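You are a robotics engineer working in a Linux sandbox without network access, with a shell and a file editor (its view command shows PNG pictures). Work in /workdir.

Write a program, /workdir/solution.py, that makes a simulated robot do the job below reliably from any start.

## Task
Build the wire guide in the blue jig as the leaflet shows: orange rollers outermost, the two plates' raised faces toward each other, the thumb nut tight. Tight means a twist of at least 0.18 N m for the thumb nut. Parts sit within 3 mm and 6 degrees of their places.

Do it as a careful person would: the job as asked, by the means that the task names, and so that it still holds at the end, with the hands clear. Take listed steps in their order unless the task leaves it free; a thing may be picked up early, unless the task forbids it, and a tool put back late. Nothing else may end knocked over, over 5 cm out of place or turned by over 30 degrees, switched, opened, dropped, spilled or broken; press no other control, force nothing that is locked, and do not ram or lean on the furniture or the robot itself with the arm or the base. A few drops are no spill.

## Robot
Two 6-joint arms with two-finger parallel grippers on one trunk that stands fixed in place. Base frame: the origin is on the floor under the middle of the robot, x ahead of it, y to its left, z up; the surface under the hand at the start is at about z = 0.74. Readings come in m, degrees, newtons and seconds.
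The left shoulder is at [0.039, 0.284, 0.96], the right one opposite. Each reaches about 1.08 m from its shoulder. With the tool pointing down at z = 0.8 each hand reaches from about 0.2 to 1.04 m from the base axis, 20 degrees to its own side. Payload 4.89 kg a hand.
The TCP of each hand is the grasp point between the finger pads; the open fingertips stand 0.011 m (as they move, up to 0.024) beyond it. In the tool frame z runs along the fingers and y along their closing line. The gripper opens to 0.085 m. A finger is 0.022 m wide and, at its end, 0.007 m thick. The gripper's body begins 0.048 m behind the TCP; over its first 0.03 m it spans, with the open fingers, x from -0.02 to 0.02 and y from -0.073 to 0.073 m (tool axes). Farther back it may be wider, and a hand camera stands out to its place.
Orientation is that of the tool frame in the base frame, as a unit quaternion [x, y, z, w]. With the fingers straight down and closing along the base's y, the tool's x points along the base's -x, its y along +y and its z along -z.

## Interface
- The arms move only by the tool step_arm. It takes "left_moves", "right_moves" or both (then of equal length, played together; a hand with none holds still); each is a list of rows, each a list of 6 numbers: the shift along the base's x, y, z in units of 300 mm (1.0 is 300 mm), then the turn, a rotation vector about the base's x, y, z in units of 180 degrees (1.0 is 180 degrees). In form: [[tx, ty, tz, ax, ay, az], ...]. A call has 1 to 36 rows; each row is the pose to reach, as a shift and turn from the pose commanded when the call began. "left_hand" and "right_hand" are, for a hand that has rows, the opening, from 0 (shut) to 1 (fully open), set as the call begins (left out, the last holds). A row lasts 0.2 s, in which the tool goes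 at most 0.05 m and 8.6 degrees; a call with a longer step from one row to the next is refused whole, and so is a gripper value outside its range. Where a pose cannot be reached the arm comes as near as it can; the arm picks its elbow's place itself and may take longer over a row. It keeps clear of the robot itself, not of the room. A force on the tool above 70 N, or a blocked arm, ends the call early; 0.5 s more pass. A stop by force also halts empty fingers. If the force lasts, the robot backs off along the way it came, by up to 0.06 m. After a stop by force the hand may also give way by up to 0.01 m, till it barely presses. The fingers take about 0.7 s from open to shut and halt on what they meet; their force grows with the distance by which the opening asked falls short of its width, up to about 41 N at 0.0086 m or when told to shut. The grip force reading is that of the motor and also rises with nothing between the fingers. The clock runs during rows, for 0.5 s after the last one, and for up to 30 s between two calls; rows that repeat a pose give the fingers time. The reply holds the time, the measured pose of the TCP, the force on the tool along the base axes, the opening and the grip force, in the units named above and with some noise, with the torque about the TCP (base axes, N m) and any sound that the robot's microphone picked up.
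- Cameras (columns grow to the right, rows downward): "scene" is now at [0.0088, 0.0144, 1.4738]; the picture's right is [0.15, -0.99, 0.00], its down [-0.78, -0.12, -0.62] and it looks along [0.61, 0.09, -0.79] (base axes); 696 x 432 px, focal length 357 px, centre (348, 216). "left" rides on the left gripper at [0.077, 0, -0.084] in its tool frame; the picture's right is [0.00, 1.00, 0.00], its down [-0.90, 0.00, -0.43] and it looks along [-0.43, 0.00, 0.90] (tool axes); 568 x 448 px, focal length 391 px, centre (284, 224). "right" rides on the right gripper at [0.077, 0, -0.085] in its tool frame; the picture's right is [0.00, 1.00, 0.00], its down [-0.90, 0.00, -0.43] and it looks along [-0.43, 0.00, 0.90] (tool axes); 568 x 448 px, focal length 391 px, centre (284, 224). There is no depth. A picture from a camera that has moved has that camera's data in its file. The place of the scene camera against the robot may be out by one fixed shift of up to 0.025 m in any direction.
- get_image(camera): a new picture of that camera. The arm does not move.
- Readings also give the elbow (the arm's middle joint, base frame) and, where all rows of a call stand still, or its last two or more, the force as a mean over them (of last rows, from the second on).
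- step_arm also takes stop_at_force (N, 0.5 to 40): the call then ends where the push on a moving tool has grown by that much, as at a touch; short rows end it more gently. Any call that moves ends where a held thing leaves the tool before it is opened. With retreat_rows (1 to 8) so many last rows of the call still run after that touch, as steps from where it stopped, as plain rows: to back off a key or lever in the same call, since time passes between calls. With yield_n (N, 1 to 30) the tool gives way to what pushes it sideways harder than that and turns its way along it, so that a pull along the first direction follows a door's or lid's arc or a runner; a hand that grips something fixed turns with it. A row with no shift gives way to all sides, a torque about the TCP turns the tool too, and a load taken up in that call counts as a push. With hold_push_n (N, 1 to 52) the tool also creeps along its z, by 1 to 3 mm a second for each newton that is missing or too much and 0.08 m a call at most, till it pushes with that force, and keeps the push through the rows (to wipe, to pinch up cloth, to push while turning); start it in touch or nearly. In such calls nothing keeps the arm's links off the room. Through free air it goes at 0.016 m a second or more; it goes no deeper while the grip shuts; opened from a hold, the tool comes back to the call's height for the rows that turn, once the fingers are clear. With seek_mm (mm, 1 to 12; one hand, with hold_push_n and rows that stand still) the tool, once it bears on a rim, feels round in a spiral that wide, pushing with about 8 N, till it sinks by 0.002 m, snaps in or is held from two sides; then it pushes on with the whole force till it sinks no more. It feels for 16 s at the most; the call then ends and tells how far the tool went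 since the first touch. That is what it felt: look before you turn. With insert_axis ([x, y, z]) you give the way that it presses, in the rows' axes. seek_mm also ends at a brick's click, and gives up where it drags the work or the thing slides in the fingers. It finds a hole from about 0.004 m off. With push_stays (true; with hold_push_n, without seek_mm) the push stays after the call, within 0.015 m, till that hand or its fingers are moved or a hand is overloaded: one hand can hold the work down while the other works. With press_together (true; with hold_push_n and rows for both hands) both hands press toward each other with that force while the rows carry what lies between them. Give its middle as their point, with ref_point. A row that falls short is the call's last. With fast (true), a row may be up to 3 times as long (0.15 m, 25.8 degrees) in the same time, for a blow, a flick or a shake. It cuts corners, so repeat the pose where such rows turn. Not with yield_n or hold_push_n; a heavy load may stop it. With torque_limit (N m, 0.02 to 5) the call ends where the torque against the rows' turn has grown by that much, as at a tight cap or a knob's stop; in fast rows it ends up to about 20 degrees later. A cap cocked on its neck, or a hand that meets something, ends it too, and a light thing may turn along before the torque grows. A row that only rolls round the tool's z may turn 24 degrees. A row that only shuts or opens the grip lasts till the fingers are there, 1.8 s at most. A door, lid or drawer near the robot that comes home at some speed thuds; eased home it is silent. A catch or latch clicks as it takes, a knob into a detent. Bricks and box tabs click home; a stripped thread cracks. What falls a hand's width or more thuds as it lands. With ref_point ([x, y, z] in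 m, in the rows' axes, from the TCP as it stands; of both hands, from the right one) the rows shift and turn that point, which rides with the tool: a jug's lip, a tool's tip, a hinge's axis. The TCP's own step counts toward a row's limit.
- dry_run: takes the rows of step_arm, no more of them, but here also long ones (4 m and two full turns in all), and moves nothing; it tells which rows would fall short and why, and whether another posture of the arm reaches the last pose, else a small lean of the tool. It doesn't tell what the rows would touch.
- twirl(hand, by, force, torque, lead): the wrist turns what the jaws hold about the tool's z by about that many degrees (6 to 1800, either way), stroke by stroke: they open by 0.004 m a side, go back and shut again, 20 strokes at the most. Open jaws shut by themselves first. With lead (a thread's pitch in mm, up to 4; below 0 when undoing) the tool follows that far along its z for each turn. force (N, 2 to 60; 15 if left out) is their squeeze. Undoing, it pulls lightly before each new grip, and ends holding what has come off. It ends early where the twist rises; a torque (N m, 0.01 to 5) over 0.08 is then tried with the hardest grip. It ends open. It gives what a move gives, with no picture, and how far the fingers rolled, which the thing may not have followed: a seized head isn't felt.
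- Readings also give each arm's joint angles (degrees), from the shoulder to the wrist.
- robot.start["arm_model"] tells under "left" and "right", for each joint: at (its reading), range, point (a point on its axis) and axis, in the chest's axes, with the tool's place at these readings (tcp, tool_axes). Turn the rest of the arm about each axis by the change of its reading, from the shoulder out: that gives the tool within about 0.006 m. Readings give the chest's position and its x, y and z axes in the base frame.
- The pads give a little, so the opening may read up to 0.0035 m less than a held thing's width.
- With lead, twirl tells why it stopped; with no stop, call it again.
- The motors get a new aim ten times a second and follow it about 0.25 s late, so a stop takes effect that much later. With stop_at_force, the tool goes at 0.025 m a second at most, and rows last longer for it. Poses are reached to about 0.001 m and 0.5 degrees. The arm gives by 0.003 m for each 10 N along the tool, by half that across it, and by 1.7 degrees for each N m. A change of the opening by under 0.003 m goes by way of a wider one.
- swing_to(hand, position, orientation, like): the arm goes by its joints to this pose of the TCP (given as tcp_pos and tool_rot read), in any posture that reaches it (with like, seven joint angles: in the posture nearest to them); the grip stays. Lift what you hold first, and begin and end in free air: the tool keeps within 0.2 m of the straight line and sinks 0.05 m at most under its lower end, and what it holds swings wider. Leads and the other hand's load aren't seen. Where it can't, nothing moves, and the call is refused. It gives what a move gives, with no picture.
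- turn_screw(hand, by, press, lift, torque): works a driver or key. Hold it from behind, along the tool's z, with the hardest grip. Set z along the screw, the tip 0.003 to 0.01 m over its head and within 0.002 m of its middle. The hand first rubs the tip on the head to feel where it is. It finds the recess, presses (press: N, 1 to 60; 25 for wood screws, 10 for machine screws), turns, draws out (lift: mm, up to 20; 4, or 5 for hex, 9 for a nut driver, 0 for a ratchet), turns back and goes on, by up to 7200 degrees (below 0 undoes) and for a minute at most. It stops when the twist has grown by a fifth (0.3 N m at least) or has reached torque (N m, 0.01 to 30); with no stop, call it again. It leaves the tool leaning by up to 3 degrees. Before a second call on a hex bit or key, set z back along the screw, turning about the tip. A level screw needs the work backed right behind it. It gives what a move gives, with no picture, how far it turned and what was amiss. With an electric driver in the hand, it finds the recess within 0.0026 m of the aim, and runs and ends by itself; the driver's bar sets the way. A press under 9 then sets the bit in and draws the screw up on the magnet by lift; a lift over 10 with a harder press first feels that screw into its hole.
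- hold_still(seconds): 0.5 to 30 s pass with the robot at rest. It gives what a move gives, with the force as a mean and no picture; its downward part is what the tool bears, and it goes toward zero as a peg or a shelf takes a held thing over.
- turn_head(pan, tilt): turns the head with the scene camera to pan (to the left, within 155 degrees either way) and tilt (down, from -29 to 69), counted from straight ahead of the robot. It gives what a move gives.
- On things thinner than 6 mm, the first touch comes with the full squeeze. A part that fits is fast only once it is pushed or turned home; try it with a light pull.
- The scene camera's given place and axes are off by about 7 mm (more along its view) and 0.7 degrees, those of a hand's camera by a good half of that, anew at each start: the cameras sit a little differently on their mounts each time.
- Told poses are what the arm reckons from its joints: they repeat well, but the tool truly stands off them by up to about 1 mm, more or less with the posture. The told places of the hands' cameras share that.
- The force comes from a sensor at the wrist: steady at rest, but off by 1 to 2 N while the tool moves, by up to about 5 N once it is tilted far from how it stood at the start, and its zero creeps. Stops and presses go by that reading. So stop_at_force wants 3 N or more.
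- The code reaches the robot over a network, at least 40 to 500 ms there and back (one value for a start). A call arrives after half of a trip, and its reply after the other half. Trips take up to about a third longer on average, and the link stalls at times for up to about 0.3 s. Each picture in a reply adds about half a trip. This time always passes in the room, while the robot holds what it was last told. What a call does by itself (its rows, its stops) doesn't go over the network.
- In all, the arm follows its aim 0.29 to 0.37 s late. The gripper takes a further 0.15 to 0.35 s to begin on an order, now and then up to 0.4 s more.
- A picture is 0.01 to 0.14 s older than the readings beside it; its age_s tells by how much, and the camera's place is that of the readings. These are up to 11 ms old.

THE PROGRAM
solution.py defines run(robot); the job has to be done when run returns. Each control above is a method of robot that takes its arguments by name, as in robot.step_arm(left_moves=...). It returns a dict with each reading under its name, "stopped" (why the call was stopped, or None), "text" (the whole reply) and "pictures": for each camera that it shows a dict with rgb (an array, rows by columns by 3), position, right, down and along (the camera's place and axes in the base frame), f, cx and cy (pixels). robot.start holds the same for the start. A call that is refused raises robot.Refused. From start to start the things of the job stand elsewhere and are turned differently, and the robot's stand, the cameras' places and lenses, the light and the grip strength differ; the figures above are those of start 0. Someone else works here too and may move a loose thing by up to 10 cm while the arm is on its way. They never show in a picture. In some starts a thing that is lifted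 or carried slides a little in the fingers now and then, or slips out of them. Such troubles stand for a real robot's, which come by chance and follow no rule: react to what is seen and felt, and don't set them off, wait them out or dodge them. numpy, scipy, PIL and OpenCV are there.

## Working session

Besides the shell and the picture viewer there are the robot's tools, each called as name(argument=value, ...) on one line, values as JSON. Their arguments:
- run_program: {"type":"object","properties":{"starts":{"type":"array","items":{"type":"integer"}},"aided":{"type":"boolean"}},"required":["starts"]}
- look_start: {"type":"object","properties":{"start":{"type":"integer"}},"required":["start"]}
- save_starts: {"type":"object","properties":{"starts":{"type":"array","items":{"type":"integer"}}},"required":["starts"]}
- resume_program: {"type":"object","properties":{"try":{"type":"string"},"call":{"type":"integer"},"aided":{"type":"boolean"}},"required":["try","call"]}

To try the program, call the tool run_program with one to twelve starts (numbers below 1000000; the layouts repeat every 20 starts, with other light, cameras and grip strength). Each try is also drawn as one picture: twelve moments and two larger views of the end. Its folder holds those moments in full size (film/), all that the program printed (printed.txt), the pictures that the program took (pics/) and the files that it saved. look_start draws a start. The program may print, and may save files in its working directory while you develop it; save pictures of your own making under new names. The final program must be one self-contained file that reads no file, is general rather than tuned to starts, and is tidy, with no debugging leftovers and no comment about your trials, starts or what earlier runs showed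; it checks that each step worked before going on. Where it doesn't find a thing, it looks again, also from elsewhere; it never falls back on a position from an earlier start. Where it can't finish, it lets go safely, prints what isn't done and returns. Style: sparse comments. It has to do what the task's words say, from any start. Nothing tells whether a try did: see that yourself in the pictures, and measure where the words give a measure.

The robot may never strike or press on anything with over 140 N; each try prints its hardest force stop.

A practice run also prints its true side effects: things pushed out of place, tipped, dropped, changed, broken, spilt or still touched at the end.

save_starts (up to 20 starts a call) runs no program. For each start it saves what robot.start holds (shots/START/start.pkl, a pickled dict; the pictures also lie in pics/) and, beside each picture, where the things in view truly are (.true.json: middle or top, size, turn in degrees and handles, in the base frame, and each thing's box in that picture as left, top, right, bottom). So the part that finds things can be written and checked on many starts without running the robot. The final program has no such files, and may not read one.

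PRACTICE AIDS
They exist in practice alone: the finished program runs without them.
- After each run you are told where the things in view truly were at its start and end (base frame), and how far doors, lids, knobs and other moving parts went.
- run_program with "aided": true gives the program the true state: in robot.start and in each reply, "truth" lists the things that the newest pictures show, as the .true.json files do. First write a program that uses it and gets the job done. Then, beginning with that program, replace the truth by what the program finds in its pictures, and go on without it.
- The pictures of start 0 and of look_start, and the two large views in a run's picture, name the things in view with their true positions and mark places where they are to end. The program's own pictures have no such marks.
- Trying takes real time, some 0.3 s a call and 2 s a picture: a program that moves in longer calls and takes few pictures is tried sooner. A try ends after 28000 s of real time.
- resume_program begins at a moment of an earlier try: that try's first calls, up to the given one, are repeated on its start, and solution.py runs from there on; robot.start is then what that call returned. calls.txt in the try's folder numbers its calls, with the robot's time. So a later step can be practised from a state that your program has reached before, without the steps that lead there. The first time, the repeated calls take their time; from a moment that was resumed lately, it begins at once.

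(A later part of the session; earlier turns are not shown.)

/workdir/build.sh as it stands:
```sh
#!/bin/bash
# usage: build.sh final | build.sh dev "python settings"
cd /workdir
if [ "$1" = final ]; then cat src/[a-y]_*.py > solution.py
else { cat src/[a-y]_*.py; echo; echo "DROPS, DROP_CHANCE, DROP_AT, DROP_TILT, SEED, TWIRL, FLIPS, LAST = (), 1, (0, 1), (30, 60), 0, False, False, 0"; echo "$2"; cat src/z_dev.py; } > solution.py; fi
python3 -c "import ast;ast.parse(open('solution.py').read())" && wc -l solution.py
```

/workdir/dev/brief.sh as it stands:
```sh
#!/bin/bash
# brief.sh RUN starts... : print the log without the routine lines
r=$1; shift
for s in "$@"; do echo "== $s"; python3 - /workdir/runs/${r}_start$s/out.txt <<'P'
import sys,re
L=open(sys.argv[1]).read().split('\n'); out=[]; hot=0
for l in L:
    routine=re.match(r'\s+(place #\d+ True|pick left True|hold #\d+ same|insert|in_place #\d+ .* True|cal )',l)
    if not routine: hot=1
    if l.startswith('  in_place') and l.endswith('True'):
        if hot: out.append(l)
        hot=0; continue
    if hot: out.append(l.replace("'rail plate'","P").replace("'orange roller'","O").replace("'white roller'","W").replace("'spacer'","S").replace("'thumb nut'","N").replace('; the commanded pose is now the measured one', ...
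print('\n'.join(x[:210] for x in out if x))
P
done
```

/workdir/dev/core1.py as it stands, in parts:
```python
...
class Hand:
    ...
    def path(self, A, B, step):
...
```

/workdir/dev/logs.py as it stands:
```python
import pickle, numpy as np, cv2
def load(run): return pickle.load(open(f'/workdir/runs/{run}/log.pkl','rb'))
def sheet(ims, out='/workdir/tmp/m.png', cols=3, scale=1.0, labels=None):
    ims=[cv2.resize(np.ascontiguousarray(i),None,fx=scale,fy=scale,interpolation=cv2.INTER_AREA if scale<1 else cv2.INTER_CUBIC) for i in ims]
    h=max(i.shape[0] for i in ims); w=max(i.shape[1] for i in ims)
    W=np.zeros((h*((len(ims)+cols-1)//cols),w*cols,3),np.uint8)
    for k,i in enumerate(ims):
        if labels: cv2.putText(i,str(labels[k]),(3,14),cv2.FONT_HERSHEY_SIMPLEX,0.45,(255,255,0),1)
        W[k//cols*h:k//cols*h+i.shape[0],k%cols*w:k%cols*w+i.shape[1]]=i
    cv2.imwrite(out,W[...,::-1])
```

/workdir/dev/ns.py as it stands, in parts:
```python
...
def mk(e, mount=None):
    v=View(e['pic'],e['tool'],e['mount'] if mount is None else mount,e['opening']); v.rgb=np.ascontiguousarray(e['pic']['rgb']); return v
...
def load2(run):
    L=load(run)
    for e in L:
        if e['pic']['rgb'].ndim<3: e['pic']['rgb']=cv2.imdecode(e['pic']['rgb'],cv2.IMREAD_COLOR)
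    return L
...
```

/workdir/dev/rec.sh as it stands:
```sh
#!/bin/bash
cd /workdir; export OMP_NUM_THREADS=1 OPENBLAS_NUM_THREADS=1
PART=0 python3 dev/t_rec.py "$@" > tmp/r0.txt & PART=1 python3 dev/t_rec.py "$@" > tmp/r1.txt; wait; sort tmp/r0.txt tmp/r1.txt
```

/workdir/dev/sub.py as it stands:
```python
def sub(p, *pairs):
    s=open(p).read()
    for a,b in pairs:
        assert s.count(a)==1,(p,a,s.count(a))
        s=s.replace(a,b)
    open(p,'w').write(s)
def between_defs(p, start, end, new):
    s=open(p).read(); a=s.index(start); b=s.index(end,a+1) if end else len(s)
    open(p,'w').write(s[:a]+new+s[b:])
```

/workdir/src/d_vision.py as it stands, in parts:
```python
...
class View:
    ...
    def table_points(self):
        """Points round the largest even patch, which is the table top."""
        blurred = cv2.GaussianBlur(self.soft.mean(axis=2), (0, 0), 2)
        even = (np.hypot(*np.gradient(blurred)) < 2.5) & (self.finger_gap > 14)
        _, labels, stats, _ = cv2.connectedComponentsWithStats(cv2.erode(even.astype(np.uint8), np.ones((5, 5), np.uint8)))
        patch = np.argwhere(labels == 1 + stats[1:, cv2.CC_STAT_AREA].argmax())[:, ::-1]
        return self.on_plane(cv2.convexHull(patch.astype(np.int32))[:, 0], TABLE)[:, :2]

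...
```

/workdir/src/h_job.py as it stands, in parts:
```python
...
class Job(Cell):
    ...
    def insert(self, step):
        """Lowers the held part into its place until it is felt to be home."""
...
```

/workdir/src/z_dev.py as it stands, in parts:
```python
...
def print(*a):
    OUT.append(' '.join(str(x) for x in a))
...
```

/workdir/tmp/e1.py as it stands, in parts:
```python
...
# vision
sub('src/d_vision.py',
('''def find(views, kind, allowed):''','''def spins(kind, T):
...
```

```bash
cd /workdir; time dev/rec.sh 017
```

```text
017_start0#15 rail plate v4: z 0.746 tilt 0 d 3 -> sure True cover 3.5 tilt 0 at 4 err 0.5 (8.8s)
017_start0#19 rail plate v4: z 0.746 tilt 180 d 1 -> sure True cover 3.9 tilt 180 at 0 err 0.9 (9.4s)
017_start0#47 axle pin v4: z 0.785 tilt 0 d 2 -> sure True cover 3.4 tilt 0 at 2 err 0.7 (3.8s)
017_start10#103 axle pin v4: z 0.744 tilt 90 d 0 -> sure True cover 4.0 tilt 90 at 1 err 0.6 (4.5s)
017_start10#20 bolt v3: z 0.791 tilt 0 d 474 -> sure True cover 2.2 tilt 93 at 27 err 476.3 (2.2s)
017_start10#24 bolt v4: z 0.791 tilt 0 d 476 -> sure True cover 2.8 tilt 93 at 52 err 465.9 (2.6s)
017_start10#48 bolt v4: z 0.791 tilt 0 d 1 -> sure True cover 3.1 tilt 0 at 2 err 1.2 (4.9s)
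017_start10#56 rail plate v4: z 0.746 tilt 180 d 1 -> sure True cover 3.9 tilt 180 at 1 err 0.1 (8.7s)
017_start10#60 rail plate v4: z 0.746 tilt 0 d 1 -> sure True cover 3.4 tilt 0 at 1 err 0.4 (8.9s)
017_start10#76 axle pin v4: z 0.767 tilt 103 d 9 -> sure True cover 3.4 tilt 103 at 10 err 0.6 (3.8s)
017_start10#81 axle pin v4: z 0.744 tilt 90 d 1 -> sure True cover 3.9 tilt 90 at 1 err 0.6 (2.4s)
017_start11#116 axle pin v4: z 0.786 tilt 25 d 155 (2.0s)
017_start11#15 rail plate v4: z 0.746 tilt 0 d 2 -> sure True cover 3.4 tilt 0 at 3 err 0.5 (8.8s)
017_start11#19 rail plate v4: z 0.746 tilt 180 d 2 -> sure True cover 3.9 tilt 180 at 2 err 0.1 (8.5s)
017_start11#39 axle pin v4: z 0.744 tilt 90 d 2 -> sure True cover 3.9 tilt 90 at 2 err 0.3 (3.4s)
017_start11#57 axle pin v4: z 0.744 tilt 90 d 1 -> sure True cover 3.2 tilt 90 at 1 err 0.3 (3.6s)
017_start11#62 axle pin v4: z 0.744 tilt 90 d 1 -> sure True cover 3.9 tilt 90 at 1 err 0.2 (1.9s)
017_start11#80 axle pin v2: z 0.786 tilt 25 d 550 (0.2s)
017_start11#82 axle pin v4: z 0.786 tilt 25 d 539 (0.4s)
017_start11#86 axle pin v4: z 0.786 tilt 25 d 309 -> sure False cover 0.6 tilt 53 at 138 err 172.7 (1.4s)
017_start11#90 axle pin v4: z 0.786 tilt 25 d 26 -> sure True cover 1.7 tilt 25 at 25 err 0.7 (2.9s)
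017_start13#15 rail plate v4: z 0.746 tilt 180 d 2 -> sure True cover 3.9 tilt 180 at 2 err 0.5 (7.4s)
017_start13#19 rail plate v4: z 0.746 tilt 0 d 1 -> sure True cover 3.3 tilt 0 at 2 err 0.1 (8.3s)
017_start13#39 axle pin v4: z 0.744 tilt 90 d 1 -> sure True cover 3.9 tilt 90 at 2 err 0.6 (2.6s)
017_start13#57 axle pin v4: z 0.744 tilt 90 d 3 -> sure True cover 3.7 tilt 90 at 3 err 0.4 (4.4s)
017_start13#62 axle pin v4: z 0.744 tilt 90 d 0 -> sure True cover 3.9 tilt 90 at 0 err 0.3 (2.0s)
017_start13#87 axle pin v4: z 0.781 tilt 180 d 7 -> sure False cover 1.2 tilt 4 at 8 err 1.9 (3.9s)
017_start15#112 axle pin v4: z 0.744 tilt 90 d 1 -> sure True cover 3.9 tilt 90 at 1 err 0.3 (4.0s)
017_start15#20 bolt v4: z 0.744 tilt 94 d 5 -> sure True cover 3.4 tilt 93 at 5 err 1.0 (4.2s)
017_start15#34 rail plate v4: z 0.746 tilt 180 d 1 -> sure True cover 3.9 tilt 180 at 1 err 0.7 (13.6s)
017_start15#38 rail plate v4: z 0.746 tilt 0 d 1 -> sure True cover 3.4 tilt 0 at 1 err 0.1 (14.2s)
017_start15#54 axle pin v4: z 0.744 tilt 90 d 13 -> sure True cover 3.9 tilt 90 at 13 err 0.2 (3.6s)
017_start15#59 axle pin v4: z 0.744 tilt 90 d 1 -> sure True cover 3.9 tilt 90 at 1 err 0.5 (2.4s)
017_start15#81 axle pin v4: z 0.744 tilt 90 d 4 -> sure True cover 3.9 tilt 90 at 4 err 0.3 (2.7s)
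017_start18#20 bolt v4: z 0.755 tilt 116 d 2 -> sure True cover 2.9 tilt 116 at 3 err 0.7 (3.2s)
017_start19#108 rail plate v4: z 0.746 tilt 180 d 0 -> sure True cover 3.9 tilt 180 at 0 err 0.3 (9.5s)
017_start19#112 rail plate v4: z 0.746 tilt 0 d 0 -> sure True cover 3.2 tilt 0 at 0 err 0.3 (9.4s)
017_start19#128 axle pin v4: z 0.744 tilt 90 d 1 -> sure True cover 3.9 tilt 90 at 1 err 0.8 (3.8s)
017_start19#146 axle pin v4: z 0.744 tilt 90 d 1 -> sure True cover 3.9 tilt 90 at 2 err 0.7 (3.7s)
017_start19#164 axle pin v4: z 0.744 tilt 90 d 1 -> sure True cover 3.6 tilt 90 at 1 err 0.5 (3.7s)
017_start19#169 axle pin v4: z 0.744 tilt 90 d 0 -> sure True cover 3.9 tilt 90 at 0 err 0.4 (2.0s)
017_start19#20 bolt v4: z 0.744 tilt 94 d 1 -> sure True cover 3.0 tilt 93 at 1 err 1.3 (3.3s)
017_start19#46 bolt v4: z 0.783 tilt 18 d 1 -> sure True cover 2.1 tilt 18 at 1 err 0.6 (4.8s)
017_start19#72 bolt v4: z 0.763 tilt 94 d 1 -> sure True cover 3.2 tilt 90 at 5 err 5.4 (3.0s)
017_start19#77 bolt v4: z 0.744 tilt 94 d 6 -> sure True cover 3.7 tilt 93 at 5 err 1.2 (2.4s)
017_start19#99 bolt v4: z 0.744 tilt 94 d 2 -> sure True cover 3.9 tilt 93 at 2 err 0.5 (3.3s)
017_start5#113 bolt v4: z 0.744 tilt 94 d 1 -> sure True cover 3.9 tilt 93 at 1 err 0.7 (2.5s)
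017_start5#122 rail plate v4: z 0.746 tilt 180 d 1 -> sure True cover 3.9 tilt 180 at 0 err 0.7 (9.6s)
017_start5#126 rail plate v4: z 0.746 tilt 0 d 0 -> sure True cover 3.2 tilt 0 at 0 err 0.4 (9.2s)
017_start5#142 axle pin v4: z 0.764 tilt 91 d 1 -> sure True cover 3.8 tilt 91 at 1 err 1.1 (4.1s)
017_start5#164 axle pin v4: z 0.744 tilt 90 d 1 -> sure True cover 3.8 tilt 90 at 0 err 0.8 (3.2s)
017_start5#169 axle pin v4: z 0.744 tilt 90 d 0 -> sure True cover 4.0 tilt 90 at 1 err 0.7 (2.2s)
017_start5#191 axle pin v4: z 0.744 tilt 90 d 1 -> sure True cover 3.3 tilt 90 at 1 err 0.4 (2.9s)
017_start5#37 bolt v4: z 0.787 tilt 0 d 1 -> sure True cover 3.6 tilt 0 at 1 err 0.6 (4.3s)
017_start5#61 bolt v4: z 0.744 tilt 94 d 2 -> sure True cover 3.8 tilt 93 at 2 err 0.8 (5.2s)
017_start5#65 bolt v4: z 0.744 tilt 94 d 593 (2.3s)
017_start5#91 bolt v4: z 0.744 tilt 94 d 4 -> sure True cover 3.9 tilt 94 at 4 err 1.8 (2.8s)
017_start8#126 bolt v4: z 0.762 tilt 90 d 2 -> sure True cover 2.8 tilt 91 at 2 err 0.7 (2.7s)
017_start8#145 rail plate v4: z 0.746 tilt 0 d 0 -> sure True cover 3.3 tilt 0 at 0 err 0.1 (8.4s)
017_start8#149 rail plate v4: z 0.746 tilt 180 d 0 -> sure True cover 3.9 tilt 180 at 0 err 0.3 (7.1s)
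017_start8#165 axle pin v4: z 0.744 tilt 90 d 14 -> sure True cover 3.8 tilt 90 at 14 err 0.6 (3.5s)
017_start8#170 axle pin v4: z 0.744 tilt 90 d 0 -> sure True cover 3.9 tilt 90 at 0 err 0.3 (1.8s)
017_start8#188 axle pin v4: z 0.764 tilt 90 d 2 -> sure True cover 3.9 tilt 91 at 3 err 0.6 (3.4s)
017_start8#20 bolt v4: z 0.763 tilt 94 d 6 -> sure True cover 2.8 tilt 94 at 6 err 1.2 (2.8s)
017_start8#210 axle pin v4: z 0.753 tilt 115 d 3 -> sure True cover 3.9 tilt 116 at 3 err 0.8 (2.7s)
017_start8#25 bolt v4: z 0.763 tilt 94 d 1 -> sure True cover 2.8 tilt 94 at 1 err 1.2 (2.5s)
017_start8#35 bolt v4: z 0.744 tilt 94 d 4 -> sure True cover 3.8 tilt 94 at 4 err 1.2 (1.5s)
real	2m33.915s
user	4m59.203s
sys	0m2.325s
```

```bash
cd /workdir; dev/brief.sh 017 10 | head -24; cat > tmp/t3.py <<'E'
import sys; sys.path.insert(0,'/workdir/dev')
from ns import *
L=load2('017_start10')
ims=[mk(L[n]).rgb for n in (20,21,22,24,25,26)]
W=3
cv2.imwrite('tmp/m.png',np.vstack([np.hstack(ims[i:i+W]) for i in range(0,len(ims),W)])[...,::-1])
E
python3 tmp/t3.py
```

```text
== 10
  survey #11 False [-80, -40, 0, 40, 80, 'rail plate? [0.553 0.414 0.746]', 'rail plate? [0.781 0.392 0.746]', O, O, S, N, W, W]
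  place #12 True bolt [ 0.766 -0.019  0.783] tilt 0/0 err [-0.4 -0.2  0.2]
  pick left True yaw -90 lean 0 slack 14 width 4.4
  DROP bolt 0.43 [0.74  0.087 0.813] 3
Looking again: dropped on purpose.
  survey #19 False [-40, 0, 40, 80, 'rail plate? [0.781 0.392 0.746]', 'rail plate? [0.553 0.415 0.746]', O, O, S, N, W, W]
  in_place #20 bolt False
    dry left 3 [0.28 0.21 0.86] -90 [0.29 0.39 0.95] -95 "left hand would fall short: row 2, 3 (row 2: the arm would meet the robot's body; short by 0.114 m and 23.0 degrees; no clear posture reaches the last p
  examine #23 bolt [0.278 0.213 0.772] bolt [0.277 0.209 0.745] tilt 92/0 err [-461.3  109.3  -46.1]
  place #24 False bolt [0.277 0.209 0.745] tilt 92/0 err [-461.3  109.3  -46.1]
  pick left False yaw 90 lean 28 slack 14 width 18.7
  examine #31 bolt [0.277 0.209 0.745] None
Looking again: one bolt is missing.
  survey #47 True [-40, 0, 40, 80, 'rail plate? [0.78  0.392 0.746]', 'rail plate? [0.552 0.416 0.746]', O, O, S, N, W, W]
  in_place #48 bolt False
  examine #52 bolt [0.738 0.099 0.792] bolt [0.738 0.101 0.792] tilt 0/0 err [0.2 0.6 1. ]
  place #53 True bolt [0.738 0.1   0.792] tilt 0/0 err [0.3 0.5 1. ]
  pick left True yaw -50 lean -0 slack 14 width 4.4
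  hold #54 same bolt [0.711 0.221 0.809] tilt 0/1 err [-0.4 -0.3  1.1]
  insert bolt: short 0.5 side [-0.1  0.1] t=241 real=315
  in_place #56 bolt True
  examine #60 rail plate [0.78  0.392 0.746] rail plate [0.78  0.393 0.746] tilt 180/180 err [-0.1  0.   0. ]
  examine #64 rail plate [0.552 0.416 0.746] rail plate [0.552 0.415 0.746] tilt 0/0 err [ 0.4 -0.1  0. ]
```

View /workdir/tmp/m.png

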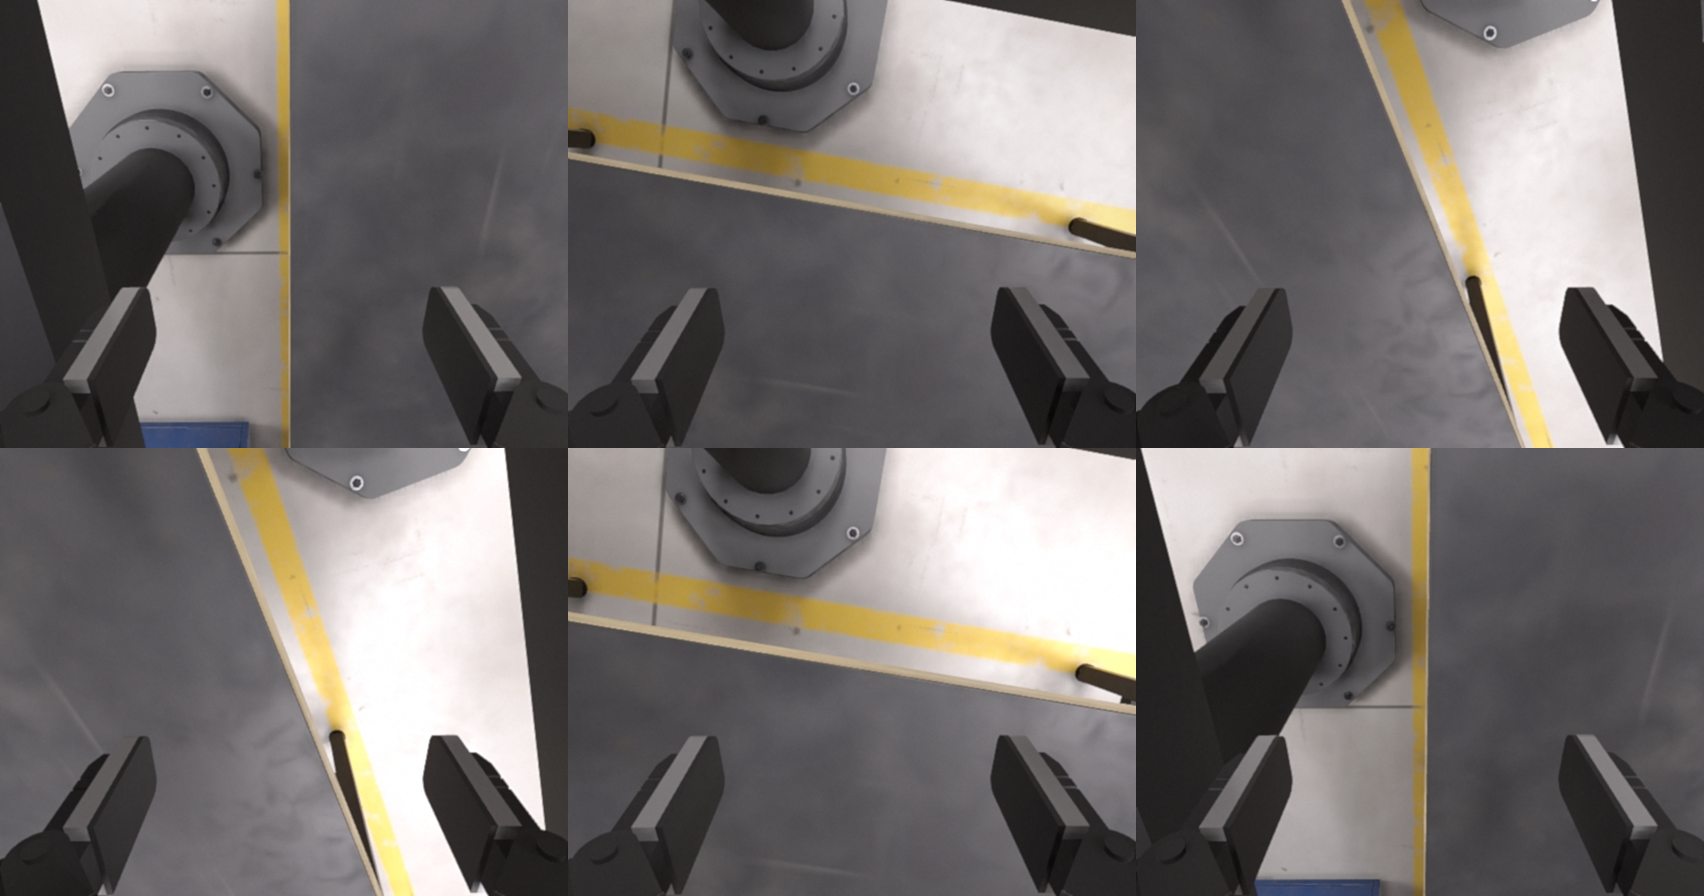

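```bash
cd /workdir; cat > tmp/t3.py <<'E'
import sys; sys.path.insert(0,'/workdir/dev')
from ns import *
im=np.full((900,1800,3),255,np.uint8)
runs=['017_start%d'%k for k in (10,0,5,8,11,13,15,18)]
for i,r in enumerate(runs):
    L=load(r); sv=[e for e in L if e['tag']=='survey']; sv=(sv[6:12] if len(sv)>=12 else sv[:6])
    o=np.array([i%4*450+225,i//4*450+420])
    px=lambda P:np.int32(o+np.c_[-(P[:,1]-0.1),-P[:,0]]*260)
    allp=[]
    for k,e in enumerate(sv):
        e=dict(e,pic=dict(e['pic'],rgb=cv2.imdecode(e['pic']['rgb'],1))); P=mk(e).table_points(); allp.append(P)
        cv2.polylines(im,[px(P)],True,[(255,0,0),(0,160,0),(0,0,255),(200,120,0),(160,0,160),(0,160,160)][k],1)
    P=np.vstack(allp); print(r,P.min(0).round(3),P.max(0).round(3),[round(p[:,0].min(),3) for p in allp])
cv2.imwrite('tmp/m.png',im[...,::-1])
E
python3 tmp/t3.py
```

```text
017_start10 [ 0.243 -0.468] [1.12  0.798] [np.float64(0.548), np.float64(0.284), np.float64(0.284), np.float64(0.243), np.float64(0.545), np.float64(0.545)]
017_start0 [ 0.239 -0.518] [1.068 0.772] [np.float64(0.543), np.float64(0.24), np.float64(0.239), np.float64(0.24), np.float64(0.543), np.float64(0.547)]
017_start5 [ 0.238 -0.564] [1.036 0.759] [np.float64(0.544), np.float64(0.243), np.float64(0.238), np.float64(0.242), np.float64(0.544), np.float64(0.543)]
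017_start8 [ 0.284 -0.418] [1.121 0.854] [np.float64(0.548), np.float64(0.286), np.float64(0.285), np.float64(0.284), np.float64(0.55), np.float64(0.549)]
017_start11 [ 0.24  -0.468] [1.344 0.807] [np.float64(0.545), np.float64(0.243), np.float64(0.241), np.float64(0.24), np.float64(0.547), np.float64(0.547)]
017_start13 [ 0.237 -0.415] [1.019 0.809] [np.float64(0.541), np.float64(0.238), np.float64(0.237), np.float64(0.237), np.float64(0.541), np.float64(0.542)]
017_start15 [ 0.283 -0.515] [1.114 0.776] [np.float64(0.541), np.float64(0.283), np.float64(0.283), np.float64(0.283), np.float64(0.542), np.float64(0.542)]
017_start18 [ 0.331 -0.468] [1.163 0.822] [np.float64(0.547), np.float64(0.333), np.float64(0.331), np.float64(0.333), np.float64(0.547), np.float64(0.548)]
```

View /workdir/tmp/m.png

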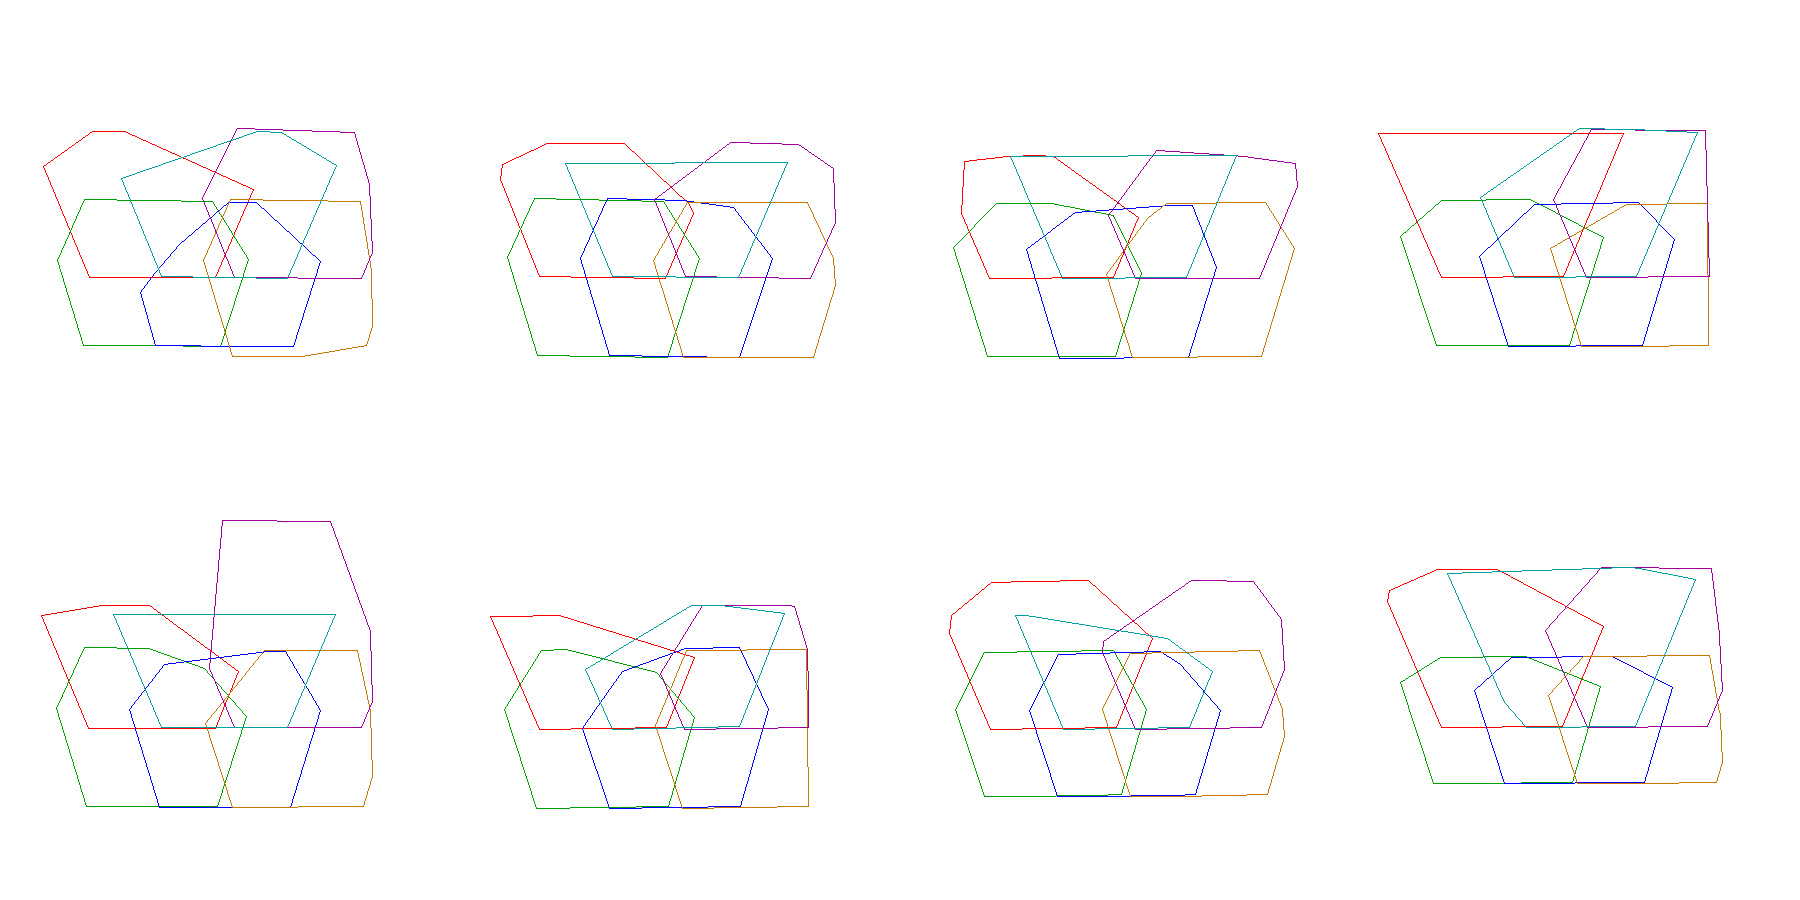

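```bash
cd /workdir; cat > tmp/t3.py <<'E'
import sys; sys.path.insert(0,'/workdir/dev')
from ns import *
ims=[]
for r,k in (('017_start10',9),('017_start11',10),('017_start18',10)):
    L=load(r); e=[e for e in L if e['tag']=='survey'][k]
    e=dict(e,pic=dict(e['pic'],rgb=cv2.imdecode(e['pic']['rgb'],1))); v=mk(e)
    blurred = cv2.GaussianBlur(v.soft.mean(axis=2), (0, 0), 2)
    even = (np.hypot(*np.gradient(blurred)) < 2.5) & (v.finger_gap > 14)
    _, labels, stats, _ = cv2.connectedComponentsWithStats(cv2.erode(even.astype(np.uint8), np.ones((5, 5), np.uint8)))
    m=labels == 1 + stats[1:, cv2.CC_STAT_AREA].argmax()
    o=v.rgb.copy(); o[m,1]=160
    ims.append(np.vstack([v.rgb,o]))
cv2.imwrite('tmp/m.png',np.hstack(ims)[...,::-1])
E
python3 tmp/t3.py
```

```text
(no output)
```

View /workdir/tmp/m.png

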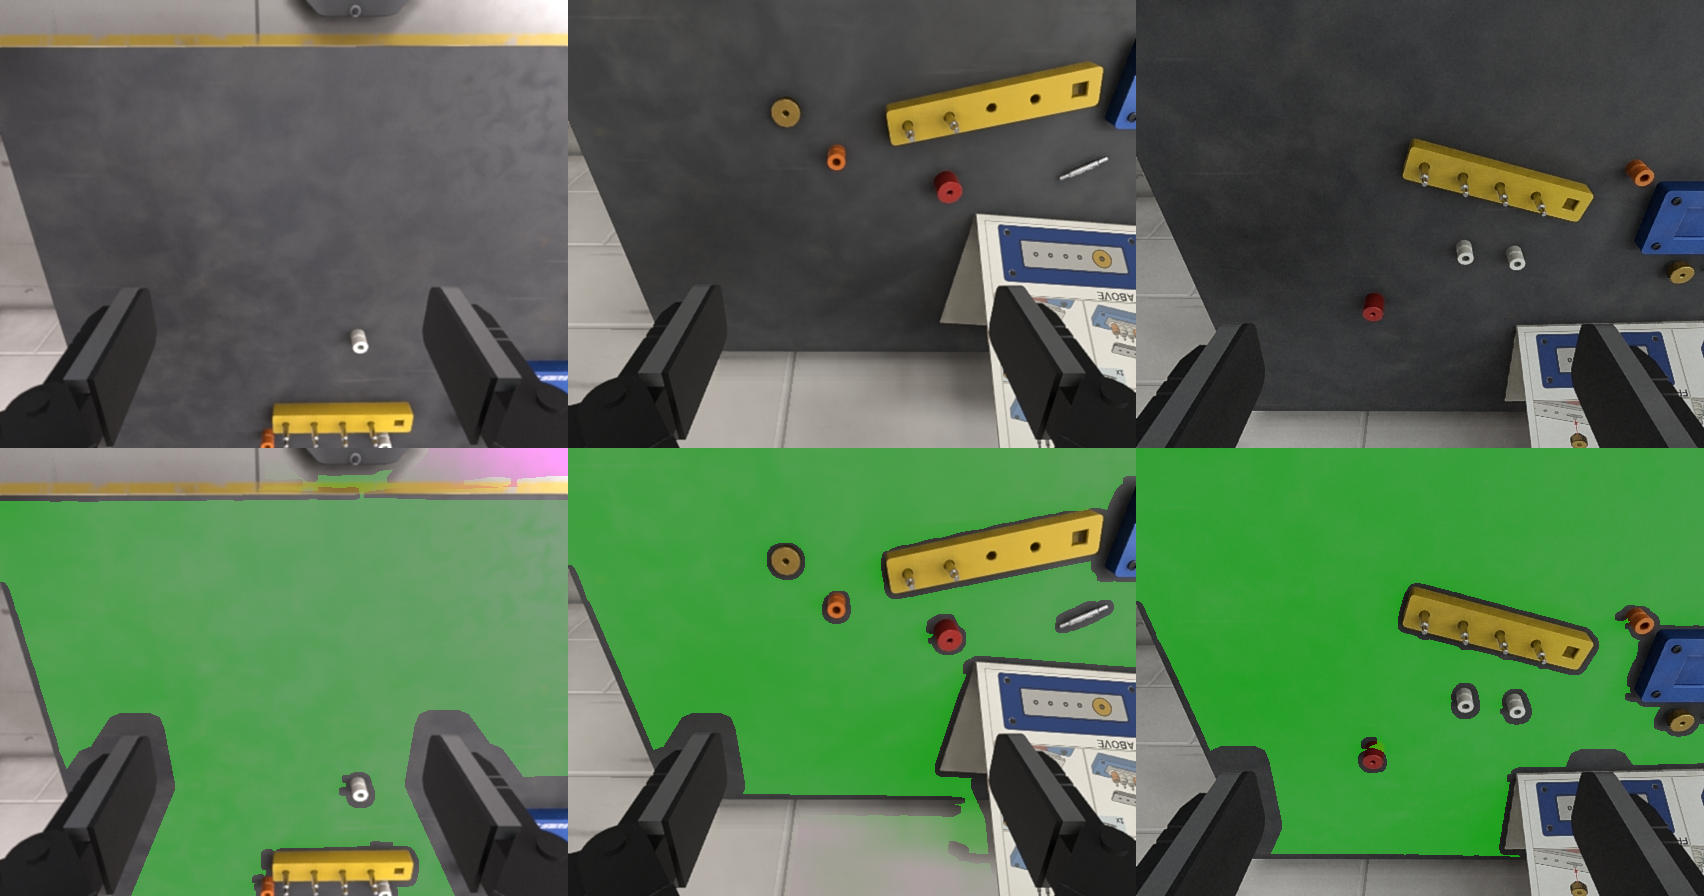

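```bash
cd /workdir; cat > tmp/e3.py <<'E'
import sys; sys.path.insert(0,'/workdir/dev')
from sub import *
sub('src/d_vision.py',
('''        blurred = cv2.GaussianBlur(self.soft.mean(axis=2), (0, 0), 2)
        even = (np.hypot(*np.gradient(blurred)) < 2.5) & (self.finger_gap > 14)
        _, labels, stats, _ = cv2.connectedComponentsWithStats(cv2.erode(even.astype(np.uint8), np.ones((5, 5), np.uint8)))
''','''        slope = np.hypot(*np.gradient(cv2.GaussianBlur(self.soft, (0, 0), 2), axis=(0, 1))).max(axis=2)
        even = cv2.erode(np.uint8((slope < 2.2) & (self.finger_gap > 14)), np.ones((25, 25), np.uint8))
        _, labels, stats, _ = cv2.connectedComponentsWithStats(cv2.dilate(even, np.ones((19, 19), np.uint8)))
'''))
E
python3 tmp/e3.py; cat > tmp/t3.py <<'E'
import sys; sys.path.insert(0,'/workdir/dev')
from ns import *
runs=[d[5:] for d in sorted(glob.glob('runs/01[2367]_*')) if os.path.exists(d+'/log.pkl')]
im=np.full((300*5,400*8,3),255,np.uint8)
for i,r in enumerate(runs[:40]):
    L=load(r); sv=[e for e in L if e['tag']=='survey']; sv=(sv[6:12] if len(sv)>=12 else sv[:6])
    o=np.array([i%8*400+200,i//8*300+330])
    px=lambda P:np.int32(o+np.c_[-(P[:,1]-0.1),-P[:,0]]*240)
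    allp=[]; tr=[]
    for k,e in enumerate(sv):
        if e['pic']['rgb'].ndim<3: e=dict(e,pic=dict(e['pic'],rgb=cv2.imdecode(e['pic']['rgb'],1)))
        P=mk(e).table_points(); allp.append(P); tr+=[t['centre'][:2] for t in e['truth'] if t['name']!='leaflet']
        cv2.polylines(im,[px(P)],True,[(255,0,0),(0,160,0),(0,0,255),(200,120,0),(160,0,160),(0,160,160)][k],2)
    P=np.vstack(allp); eq=ConvexHull(P).equations; tr=np.array(tr)
    print(r,P.min(0).round(3),P.max(0).round(3),[float(round(p[:,0].min(),3)) for p in allp[1:4]],round(float(-(tr@eq[:,:2].T+eq[:,2]).max()),3))
cv2.imwrite('tmp/m.png',cv2.resize(im,None,fx=0.6,fy=0.6,interpolation=cv2.INTER_AREA)[...,::-1])
E
python3 tmp/t3.py
```

```text
012_start1 [ 0.246 -0.565] [1.059 0.723] [0.25, 0.246, 0.247] 0.202
012_start11 [ 0.238 -0.467] [1.013 0.809] [0.239, 0.239, 0.238] 0.221
012_start12 [ 0.239 -0.518] [1.015 0.769] [0.243, 0.239, 0.24] 0.132
012_start13 [ 0.237 -0.413] [1.013 0.807] [0.24, 0.237, 0.238] 0.138
012_start17 [ 0.335 -0.562] [1.159 0.735] [0.336, 0.335, 0.335] 0.271
012_start2 [ 0.285 -0.468] [1.112 0.815] [0.286, 0.285, 0.286] 0.229
012_start3 [ 0.241 -0.412] [1.011 0.787] [0.244, 0.241, 0.244] 0.202
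012_start4 [ 0.335 -0.468] [1.161 0.796] [0.336, 0.336, 0.335] 0.245
012_start6 [ 0.24  -0.468] [1.063 0.822] [0.242, 0.242, 0.24] 0.193
012_start7 [ 0.247 -0.417] [1.011 0.814] [0.247, 0.247, 0.251] 0.172
012_start8 [ 0.285 -0.413] [1.11  0.843] [0.285, 0.286, 0.285] 0.247
012_start9 [ 0.334 -0.414] [1.159 0.827] [0.337, 0.334, 0.335] 0.214
013_start1 [ 0.239 -0.563] [1.059 0.727] [0.246, 0.239, 0.243] 0.208
013_start14 [ 0.283 -0.468] [1.112 0.818] [0.284, 0.283, 0.283] 0.235
013_start16 [ 0.232 -0.513] [1.02  0.776] [0.234, 0.232, 0.236] 0.22
013_start2 [ 0.283 -0.466] [1.112 0.807] [0.283, 0.284, 0.283] 0.232
013_start7 [ 0.243 -0.427] [1.013 0.808] [0.244, 0.243, 0.243] 0.173
013_start9 [ 0.338 -0.418] [1.167 0.809] [0.34, 0.338, 0.339] 0.211
016_start0 [ 0.239 -0.515] [1.062 0.775] [0.242, 0.239, 0.241] 0.231
016_start10 [ 0.286 -0.468] [1.108 0.808] [0.286, 0.286, 0.286] 0.251
016_start11 [ 0.239 -0.47 ] [1.015 0.796] [0.241, 0.239, 0.242] 0.223
016_start13 [ 0.239 -0.413] [1.017 0.809] [0.241, 0.239, 0.24] 0.136
016_start15 [ 0.283 -0.514] [1.11  0.777] [0.284, 0.283, 0.283] 0.236
016_start18 [ 0.334 -0.468] [1.158 0.816] [0.335, 0.335, 0.334] 0.216
016_start19 [ 0.242 -0.517] [1.062 0.773] [0.246, 0.242, 0.246] 0.262
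016_start3 [ 0.242 -0.412] [1.015 0.796] [0.242, 0.243, 0.245] 0.205
016_start5 [ 0.237 -0.564] [1.012 0.727] [0.243, 0.239, 0.237] 0.142
016_start8 [ 0.284 -0.414] [1.112 0.847] [0.285, 0.284, 0.285] 0.246
017_start0 [ 0.239 -0.518] [1.062 0.772] [0.24, 0.239, 0.24] 0.227
017_start10 [ 0.286 -0.467] [1.108 0.797] [0.286, 0.286, 0.286] 0.251
017_start11 [ 0.24  -0.467] [1.014 0.806] [0.243, 0.241, 0.24] 0.221
017_start13 [ 0.237 -0.414] [1.016 0.808] [0.238, 0.237, 0.237] 0.139
017_start15 [ 0.285 -0.514] [1.11  0.774] [0.285, 0.285, 0.285] 0.236
017_start18 [ 0.333 -0.467] [1.157 0.821] [0.335, 0.333, 0.334] 0.212
017_start19 [ 0.241 -0.515] [1.062 0.772] [0.243, 0.241, 0.244] 0.263
017_start5 [ 0.238 -0.564] [1.013 0.727] [0.243, 0.238, 0.242] 0.142
017_start8 [ 0.286 -0.412] [1.111 0.853] [0.288, 0.286, 0.286] 0.247
```

View /workdir/tmp/m.png

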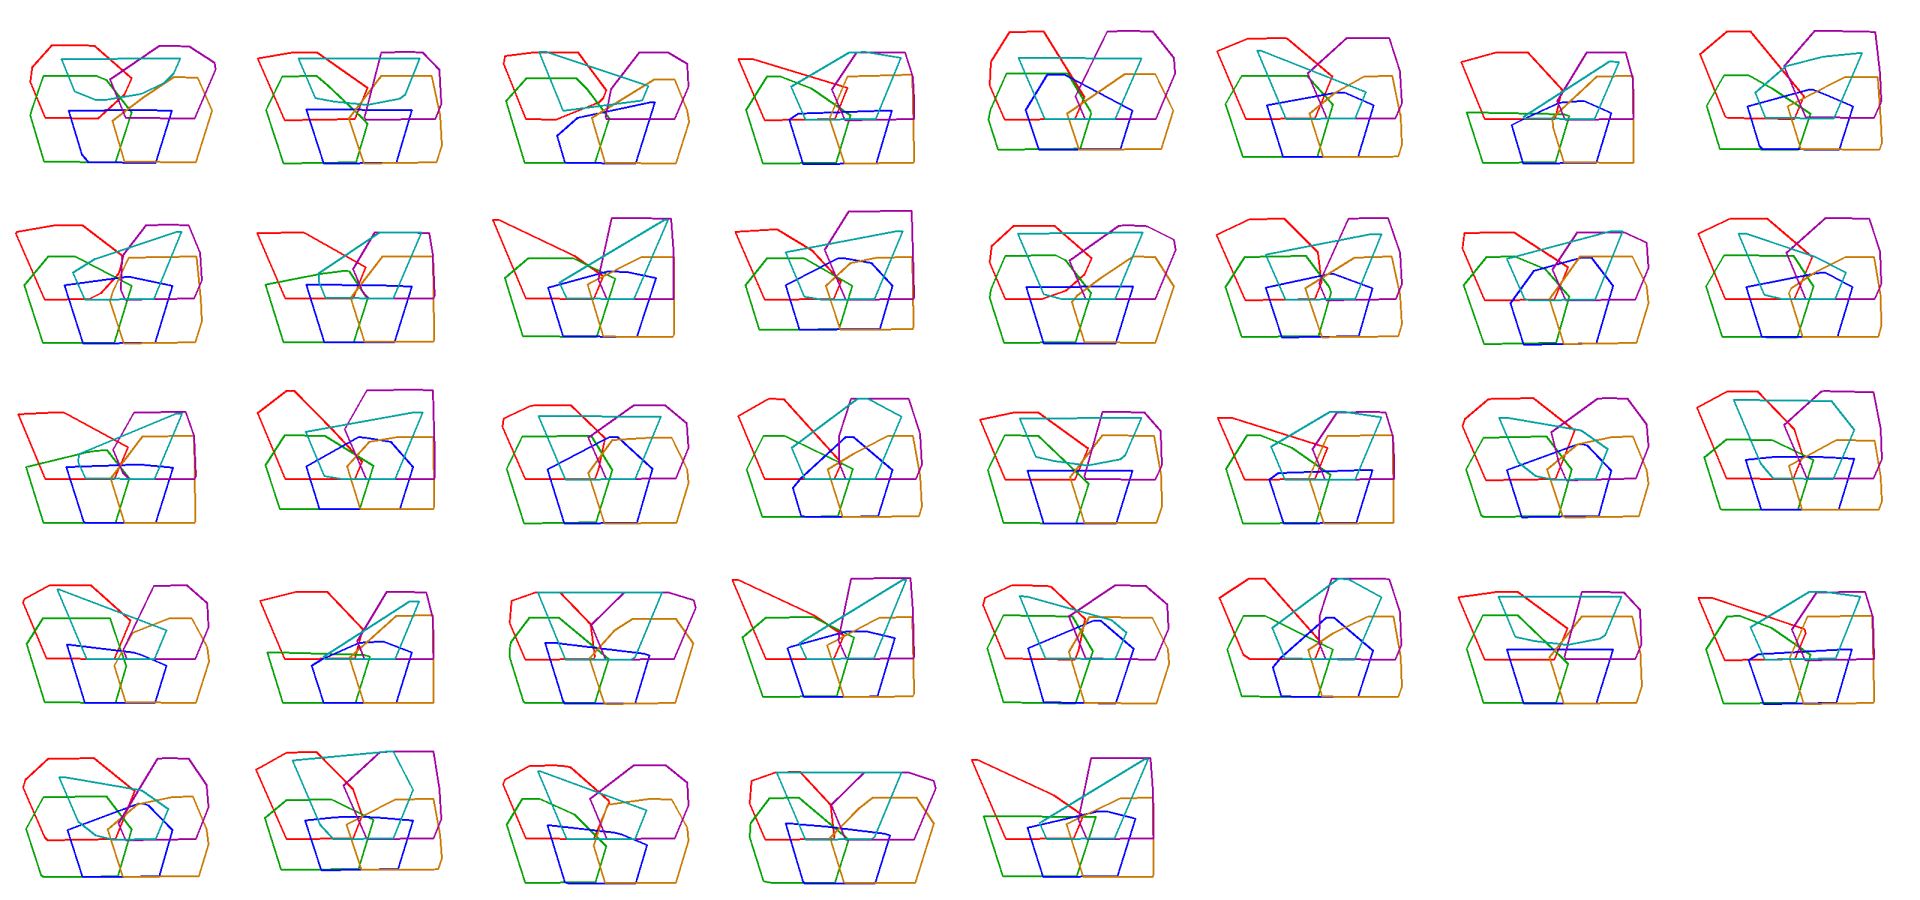

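```bash
cd /workdir; ./build.sh dev "DROPS=('bolt','pin'); DROP_CHANCE=0.6; DROP_AT=(0,1); DROP_TILT=(0,25); LAST=3; SEED=1"
```

```text
1484 solution.py
```

run_program(starts=[18,8,19,15], aided=true)

```text
start 18: the program ran to its end; ended at 292 s after 186 calls; force stops 0; side effects: none; picture: runs/018_start18/film.png
truly, at the start (base frame, m): square head bolt middle [0.736, -0.021, 0.783], turned -106.0 degrees; rail plate middle [0.576, 0.324, 0.746], turned -161.0 degrees; rail plate middle [0.75, 0.422, 0.746], turned -57.0 degrees; axle pin middle [0.725, -0.059, 0.769], turned -106.0 degrees; orange roller middle [0.664, 0.166, 0.752], turned -126.0 degrees; axle pin middle [0.714, -0.098, 0.769], turned -106.0 degrees; white roller middle [0.807, -0.126, 0.752], turned -81.0 degrees; axle pin middle [0.703, -0.136, 0.769], turned -106.0 degrees; white roller middle [0.816, -0.065, 0.752], turned -95.0 degrees; axle pin middle [0.692, -0.175, 0.769], turned -106.0 degrees; orange roller middle [0.702, 0.044, 0.752], turned -147.0 degrees; spacer middle [0.899, -0.238, 0.753], turned 106.0 degrees; thumb nut middle [0.839, 0.14, 0.748], turned 13.0 degrees; axle stand middle [0.714, -0.098, 0.75], turned -106.0 degrees
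truly, at the end (base frame, m): square head bolt middle [0.76, 0.22, 0.781], turned -90.0 degrees; rail plate middle [0.759, 0.18, 0.762], turned -90.0 degrees; rail plate middle [0.75, 0.422, 0.746], turned -57.0 degrees; axle pin middle [0.759, 0.125, 0.781], turned -122.0 degrees; orange roller middle [0.664, 0.166, 0.752], turned -126.0 degrees; white roller middle [0.807, -0.126, 0.752], turned -81.0 degrees; white roller middle [0.816, -0.065, 0.752], turned -95.0 degrees; axle pin middle [0.692, -0.175, 0.769], turned -106.0 degrees; orange roller middle [0.702, 0.044, 0.752], turned -147.0 degrees; spacer middle [0.899, -0.238, 0.753], turned 106.0 degrees; thumb nut middle [0.839, 0.14, 0.748], turned 13.0 degrees
Stopped: enough. Not done: pin 3, pin 2, pin 1, roller 4, roller 3, roller 2, roller 1, spacer, upper plate, thumb nut, tightening.

start 8: the program ran to its end; ended at 567 s after 280 calls; force stops 0; side effects: none; picture: runs/018_start8/film.png
truly, at the start (base frame, m): square head bolt middle [0.776, 0.081, 0.783], turned -90.0 degrees; rail plate middle [0.558, 0.231, 0.746], turned 159.0 degrees; rail plate middle [0.667, 0.459, 0.746], turned -75.0 degrees; axle pin middle [0.776, 0.041, 0.769], turned -90.0 degrees; orange roller middle [0.727, 0.076, 0.752], turned -74.0 degrees; axle pin middle [0.776, 0.001, 0.769], turned -90.0 degrees; white roller middle [0.764, -0.162, 0.752], turned -144.0 degrees; white roller middle [0.85, 0.048, 0.752], turned 172.0 degrees; axle pin middle [0.776, -0.079, 0.769], turned -90.0 degrees; orange roller middle [0.718, 0.009, 0.752], turned 108.0 degrees; spacer middle [0.863, -0.065, 0.753], turned 164.0 degrees; thumb nut middle [0.797, 0.265, 0.748], turned -163.0 degrees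; axle stand middle [0.776, 0.001, 0.75], turned -90.0 degrees; leaflet middle [0.956, 0.308, 0.873], turned -92.0 degrees
truly, at the end (base frame, m): square head bolt middle [0.71, 0.271, 0.781], turned 1.0 degrees; rail plate middle [0.71, 0.23, 0.762], turned -90.0 degrees; rail plate middle [0.667, 0.459, 0.746], turned -75.0 degrees; axle pin middle [0.71, 0.176, 0.781], turned 67.0 degrees; orange roller middle [0.663, 0.098, 0.752], turned -74.0 degrees; axle pin middle [0.776, 0.003, 0.769], turned -92.0 degrees; white roller middle [0.764, -0.162, 0.752], turned -144.0 degrees; white roller middle [0.85, 0.048, 0.752], turned 172.0 degrees; orange roller middle [0.718, 0.009, 0.752], turned 108.0 degrees; spacer middle [0.863, -0.065, 0.753], turned 164.0 degrees; thumb nut middle [0.797, 0.265, 0.748], turned -163.0 degrees
Stopped: enough. Not done: pin 3, pin 2, pin 1, roller 4, roller 3, roller 2, roller 1, spacer, upper plate, thumb nut, tightening.

start 19: the program ran to its end; ended at 468 s after 273 calls; force stops 0; side effects: none; picture: runs/018_start19/film.png
truly, at the start (base frame, m): square head bolt middle [0.756, -0.045, 0.783], turned -83.0 degrees; rail plate middle [0.504, 0.256, 0.746], turned 173.0 degrees; rail plate middle [0.755, 0.365, 0.746], turned -90.0 degrees; axle pin middle [0.76, -0.085, 0.769], turned -83.0 degrees; orange roller middle [0.521, -0.206, 0.752], turned 131.0 degrees; axle pin middle [0.765, -0.125, 0.769], turned -83.0 degrees; white roller middle [0.767, 0.163, 0.752], turned 168.0 degrees; axle pin middle [0.77, -0.164, 0.769], turned -83.0 degrees; white roller middle [0.592, -0.013, 0.752], turned -141.0 degrees; axle pin middle [0.775, -0.204, 0.769], turned -83.0 degrees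; orange roller middle [0.512, -0.14, 0.752], turned 86.0 degrees; spacer middle [0.633, -0.091, 0.753], turned 166.0 degrees; thumb nut middle [0.521, 0.116, 0.748], turned -70.0 degrees; axle stand middle [0.765, -0.125, 0.75], turned -83.0 degrees; leaflet middle [0.926, 0.091, 0.873], turned -96.0 degrees
truly, at the end (base frame, m): square head bolt middle [0.66, 0.171, 0.781], turned -90.0 degrees; rail plate middle [0.66, 0.13, 0.762], turned -90.0 degrees; rail plate middle [0.755, 0.365, 0.746], turned -90.0 degrees; axle pin middle [0.66, 0.075, 0.781], turned -89.0 degrees; orange roller middle [0.521, -0.206, 0.752], turned 131.0 degrees; axle pin middle [0.765, -0.124, 0.769], turned -83.0 degrees; white roller middle [0.797, 0.152, 0.752], turned 166.0 degrees; white roller middle [0.592, -0.013, 0.752], turned -141.0 degrees; orange roller middle [0.512, -0.14, 0.752], turned 86.0 degrees; spacer middle [0.633, -0.091, 0.753], turned 166.0 degrees; thumb nut middle [0.521, 0.116, 0.748], turned -70.0 degrees
Stopped: enough. Not done: pin 3, pin 2, pin 1, roller 4, roller 3, roller 2, roller 1, spacer, upper plate, thumb nut, tightening.

start 15: the program ran to its end; ended at 572 s after 333 calls; force stops 0; side effects: none; picture: runs/018_start15/film.png
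truly, at the start (base frame, m): square head bolt middle [0.831, -0.07, 0.783], turned -107.0 degrees; rail plate middle [0.547, 0.235, 0.746], turned -90.0 degrees; rail plate middle [0.627, 0.357, 0.746], turned -105.0 degrees; axle pin middle [0.819, -0.108, 0.769], turned -107.0 degrees; orange roller middle [0.848, 0.171, 0.752], turned -38.0 degrees; axle pin middle [0.808, -0.146, 0.769], turned -107.0 degrees; white roller middle [0.623, -0.278, 0.752], turned -104.0 degrees; axle pin middle [0.796, -0.185, 0.769], turned -107.0 degrees; white roller middle [0.741, -0.002, 0.752], turned 108.0 degrees; axle pin middle [0.784, -0.223, 0.769], turned -107.0 degrees; orange roller middle [0.608, -0.099, 0.752], turned 13.0 degrees; spacer middle [0.658, -0.057, 0.753], turned -49.0 degrees; thumb nut middle [0.781, 0.092, 0.748], turned 167.0 degrees; axle stand middle [0.808, -0.146, 0.75], turned -107.0 degrees; leaflet middle [0.991, 0.055, 0.873], turned -89.0 degrees
truly, at the end (base frame, m): square head bolt middle [0.71, 0.171, 0.781], turned -1.0 degrees; rail plate middle [0.71, 0.13, 0.762], turned -90.0 degrees; rail plate middle [0.627, 0.357, 0.746], turned -105.0 degrees; axle pin middle [0.71, 0.075, 0.781], turned -72.0 degrees; orange roller middle [0.848, 0.171, 0.752], turned -38.0 degrees; white roller middle [0.623, -0.278, 0.752], turned -104.0 degrees; white roller middle [0.772, -0.007, 0.752], turned 104.0 degrees; orange roller middle [0.608, -0.099, 0.752], turned 13.0 degrees; spacer middle [0.658, -0.057, 0.753], turned -49.0 degrees; thumb nut middle [0.781, 0.092, 0.748], turned 167.0 degrees
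Stopped: enough. Not done: pin 3, pin 2, pin 1, roller 4, roller 3, roller 2, roller 1, spacer, upper plate, thumb nut, tightening.
```

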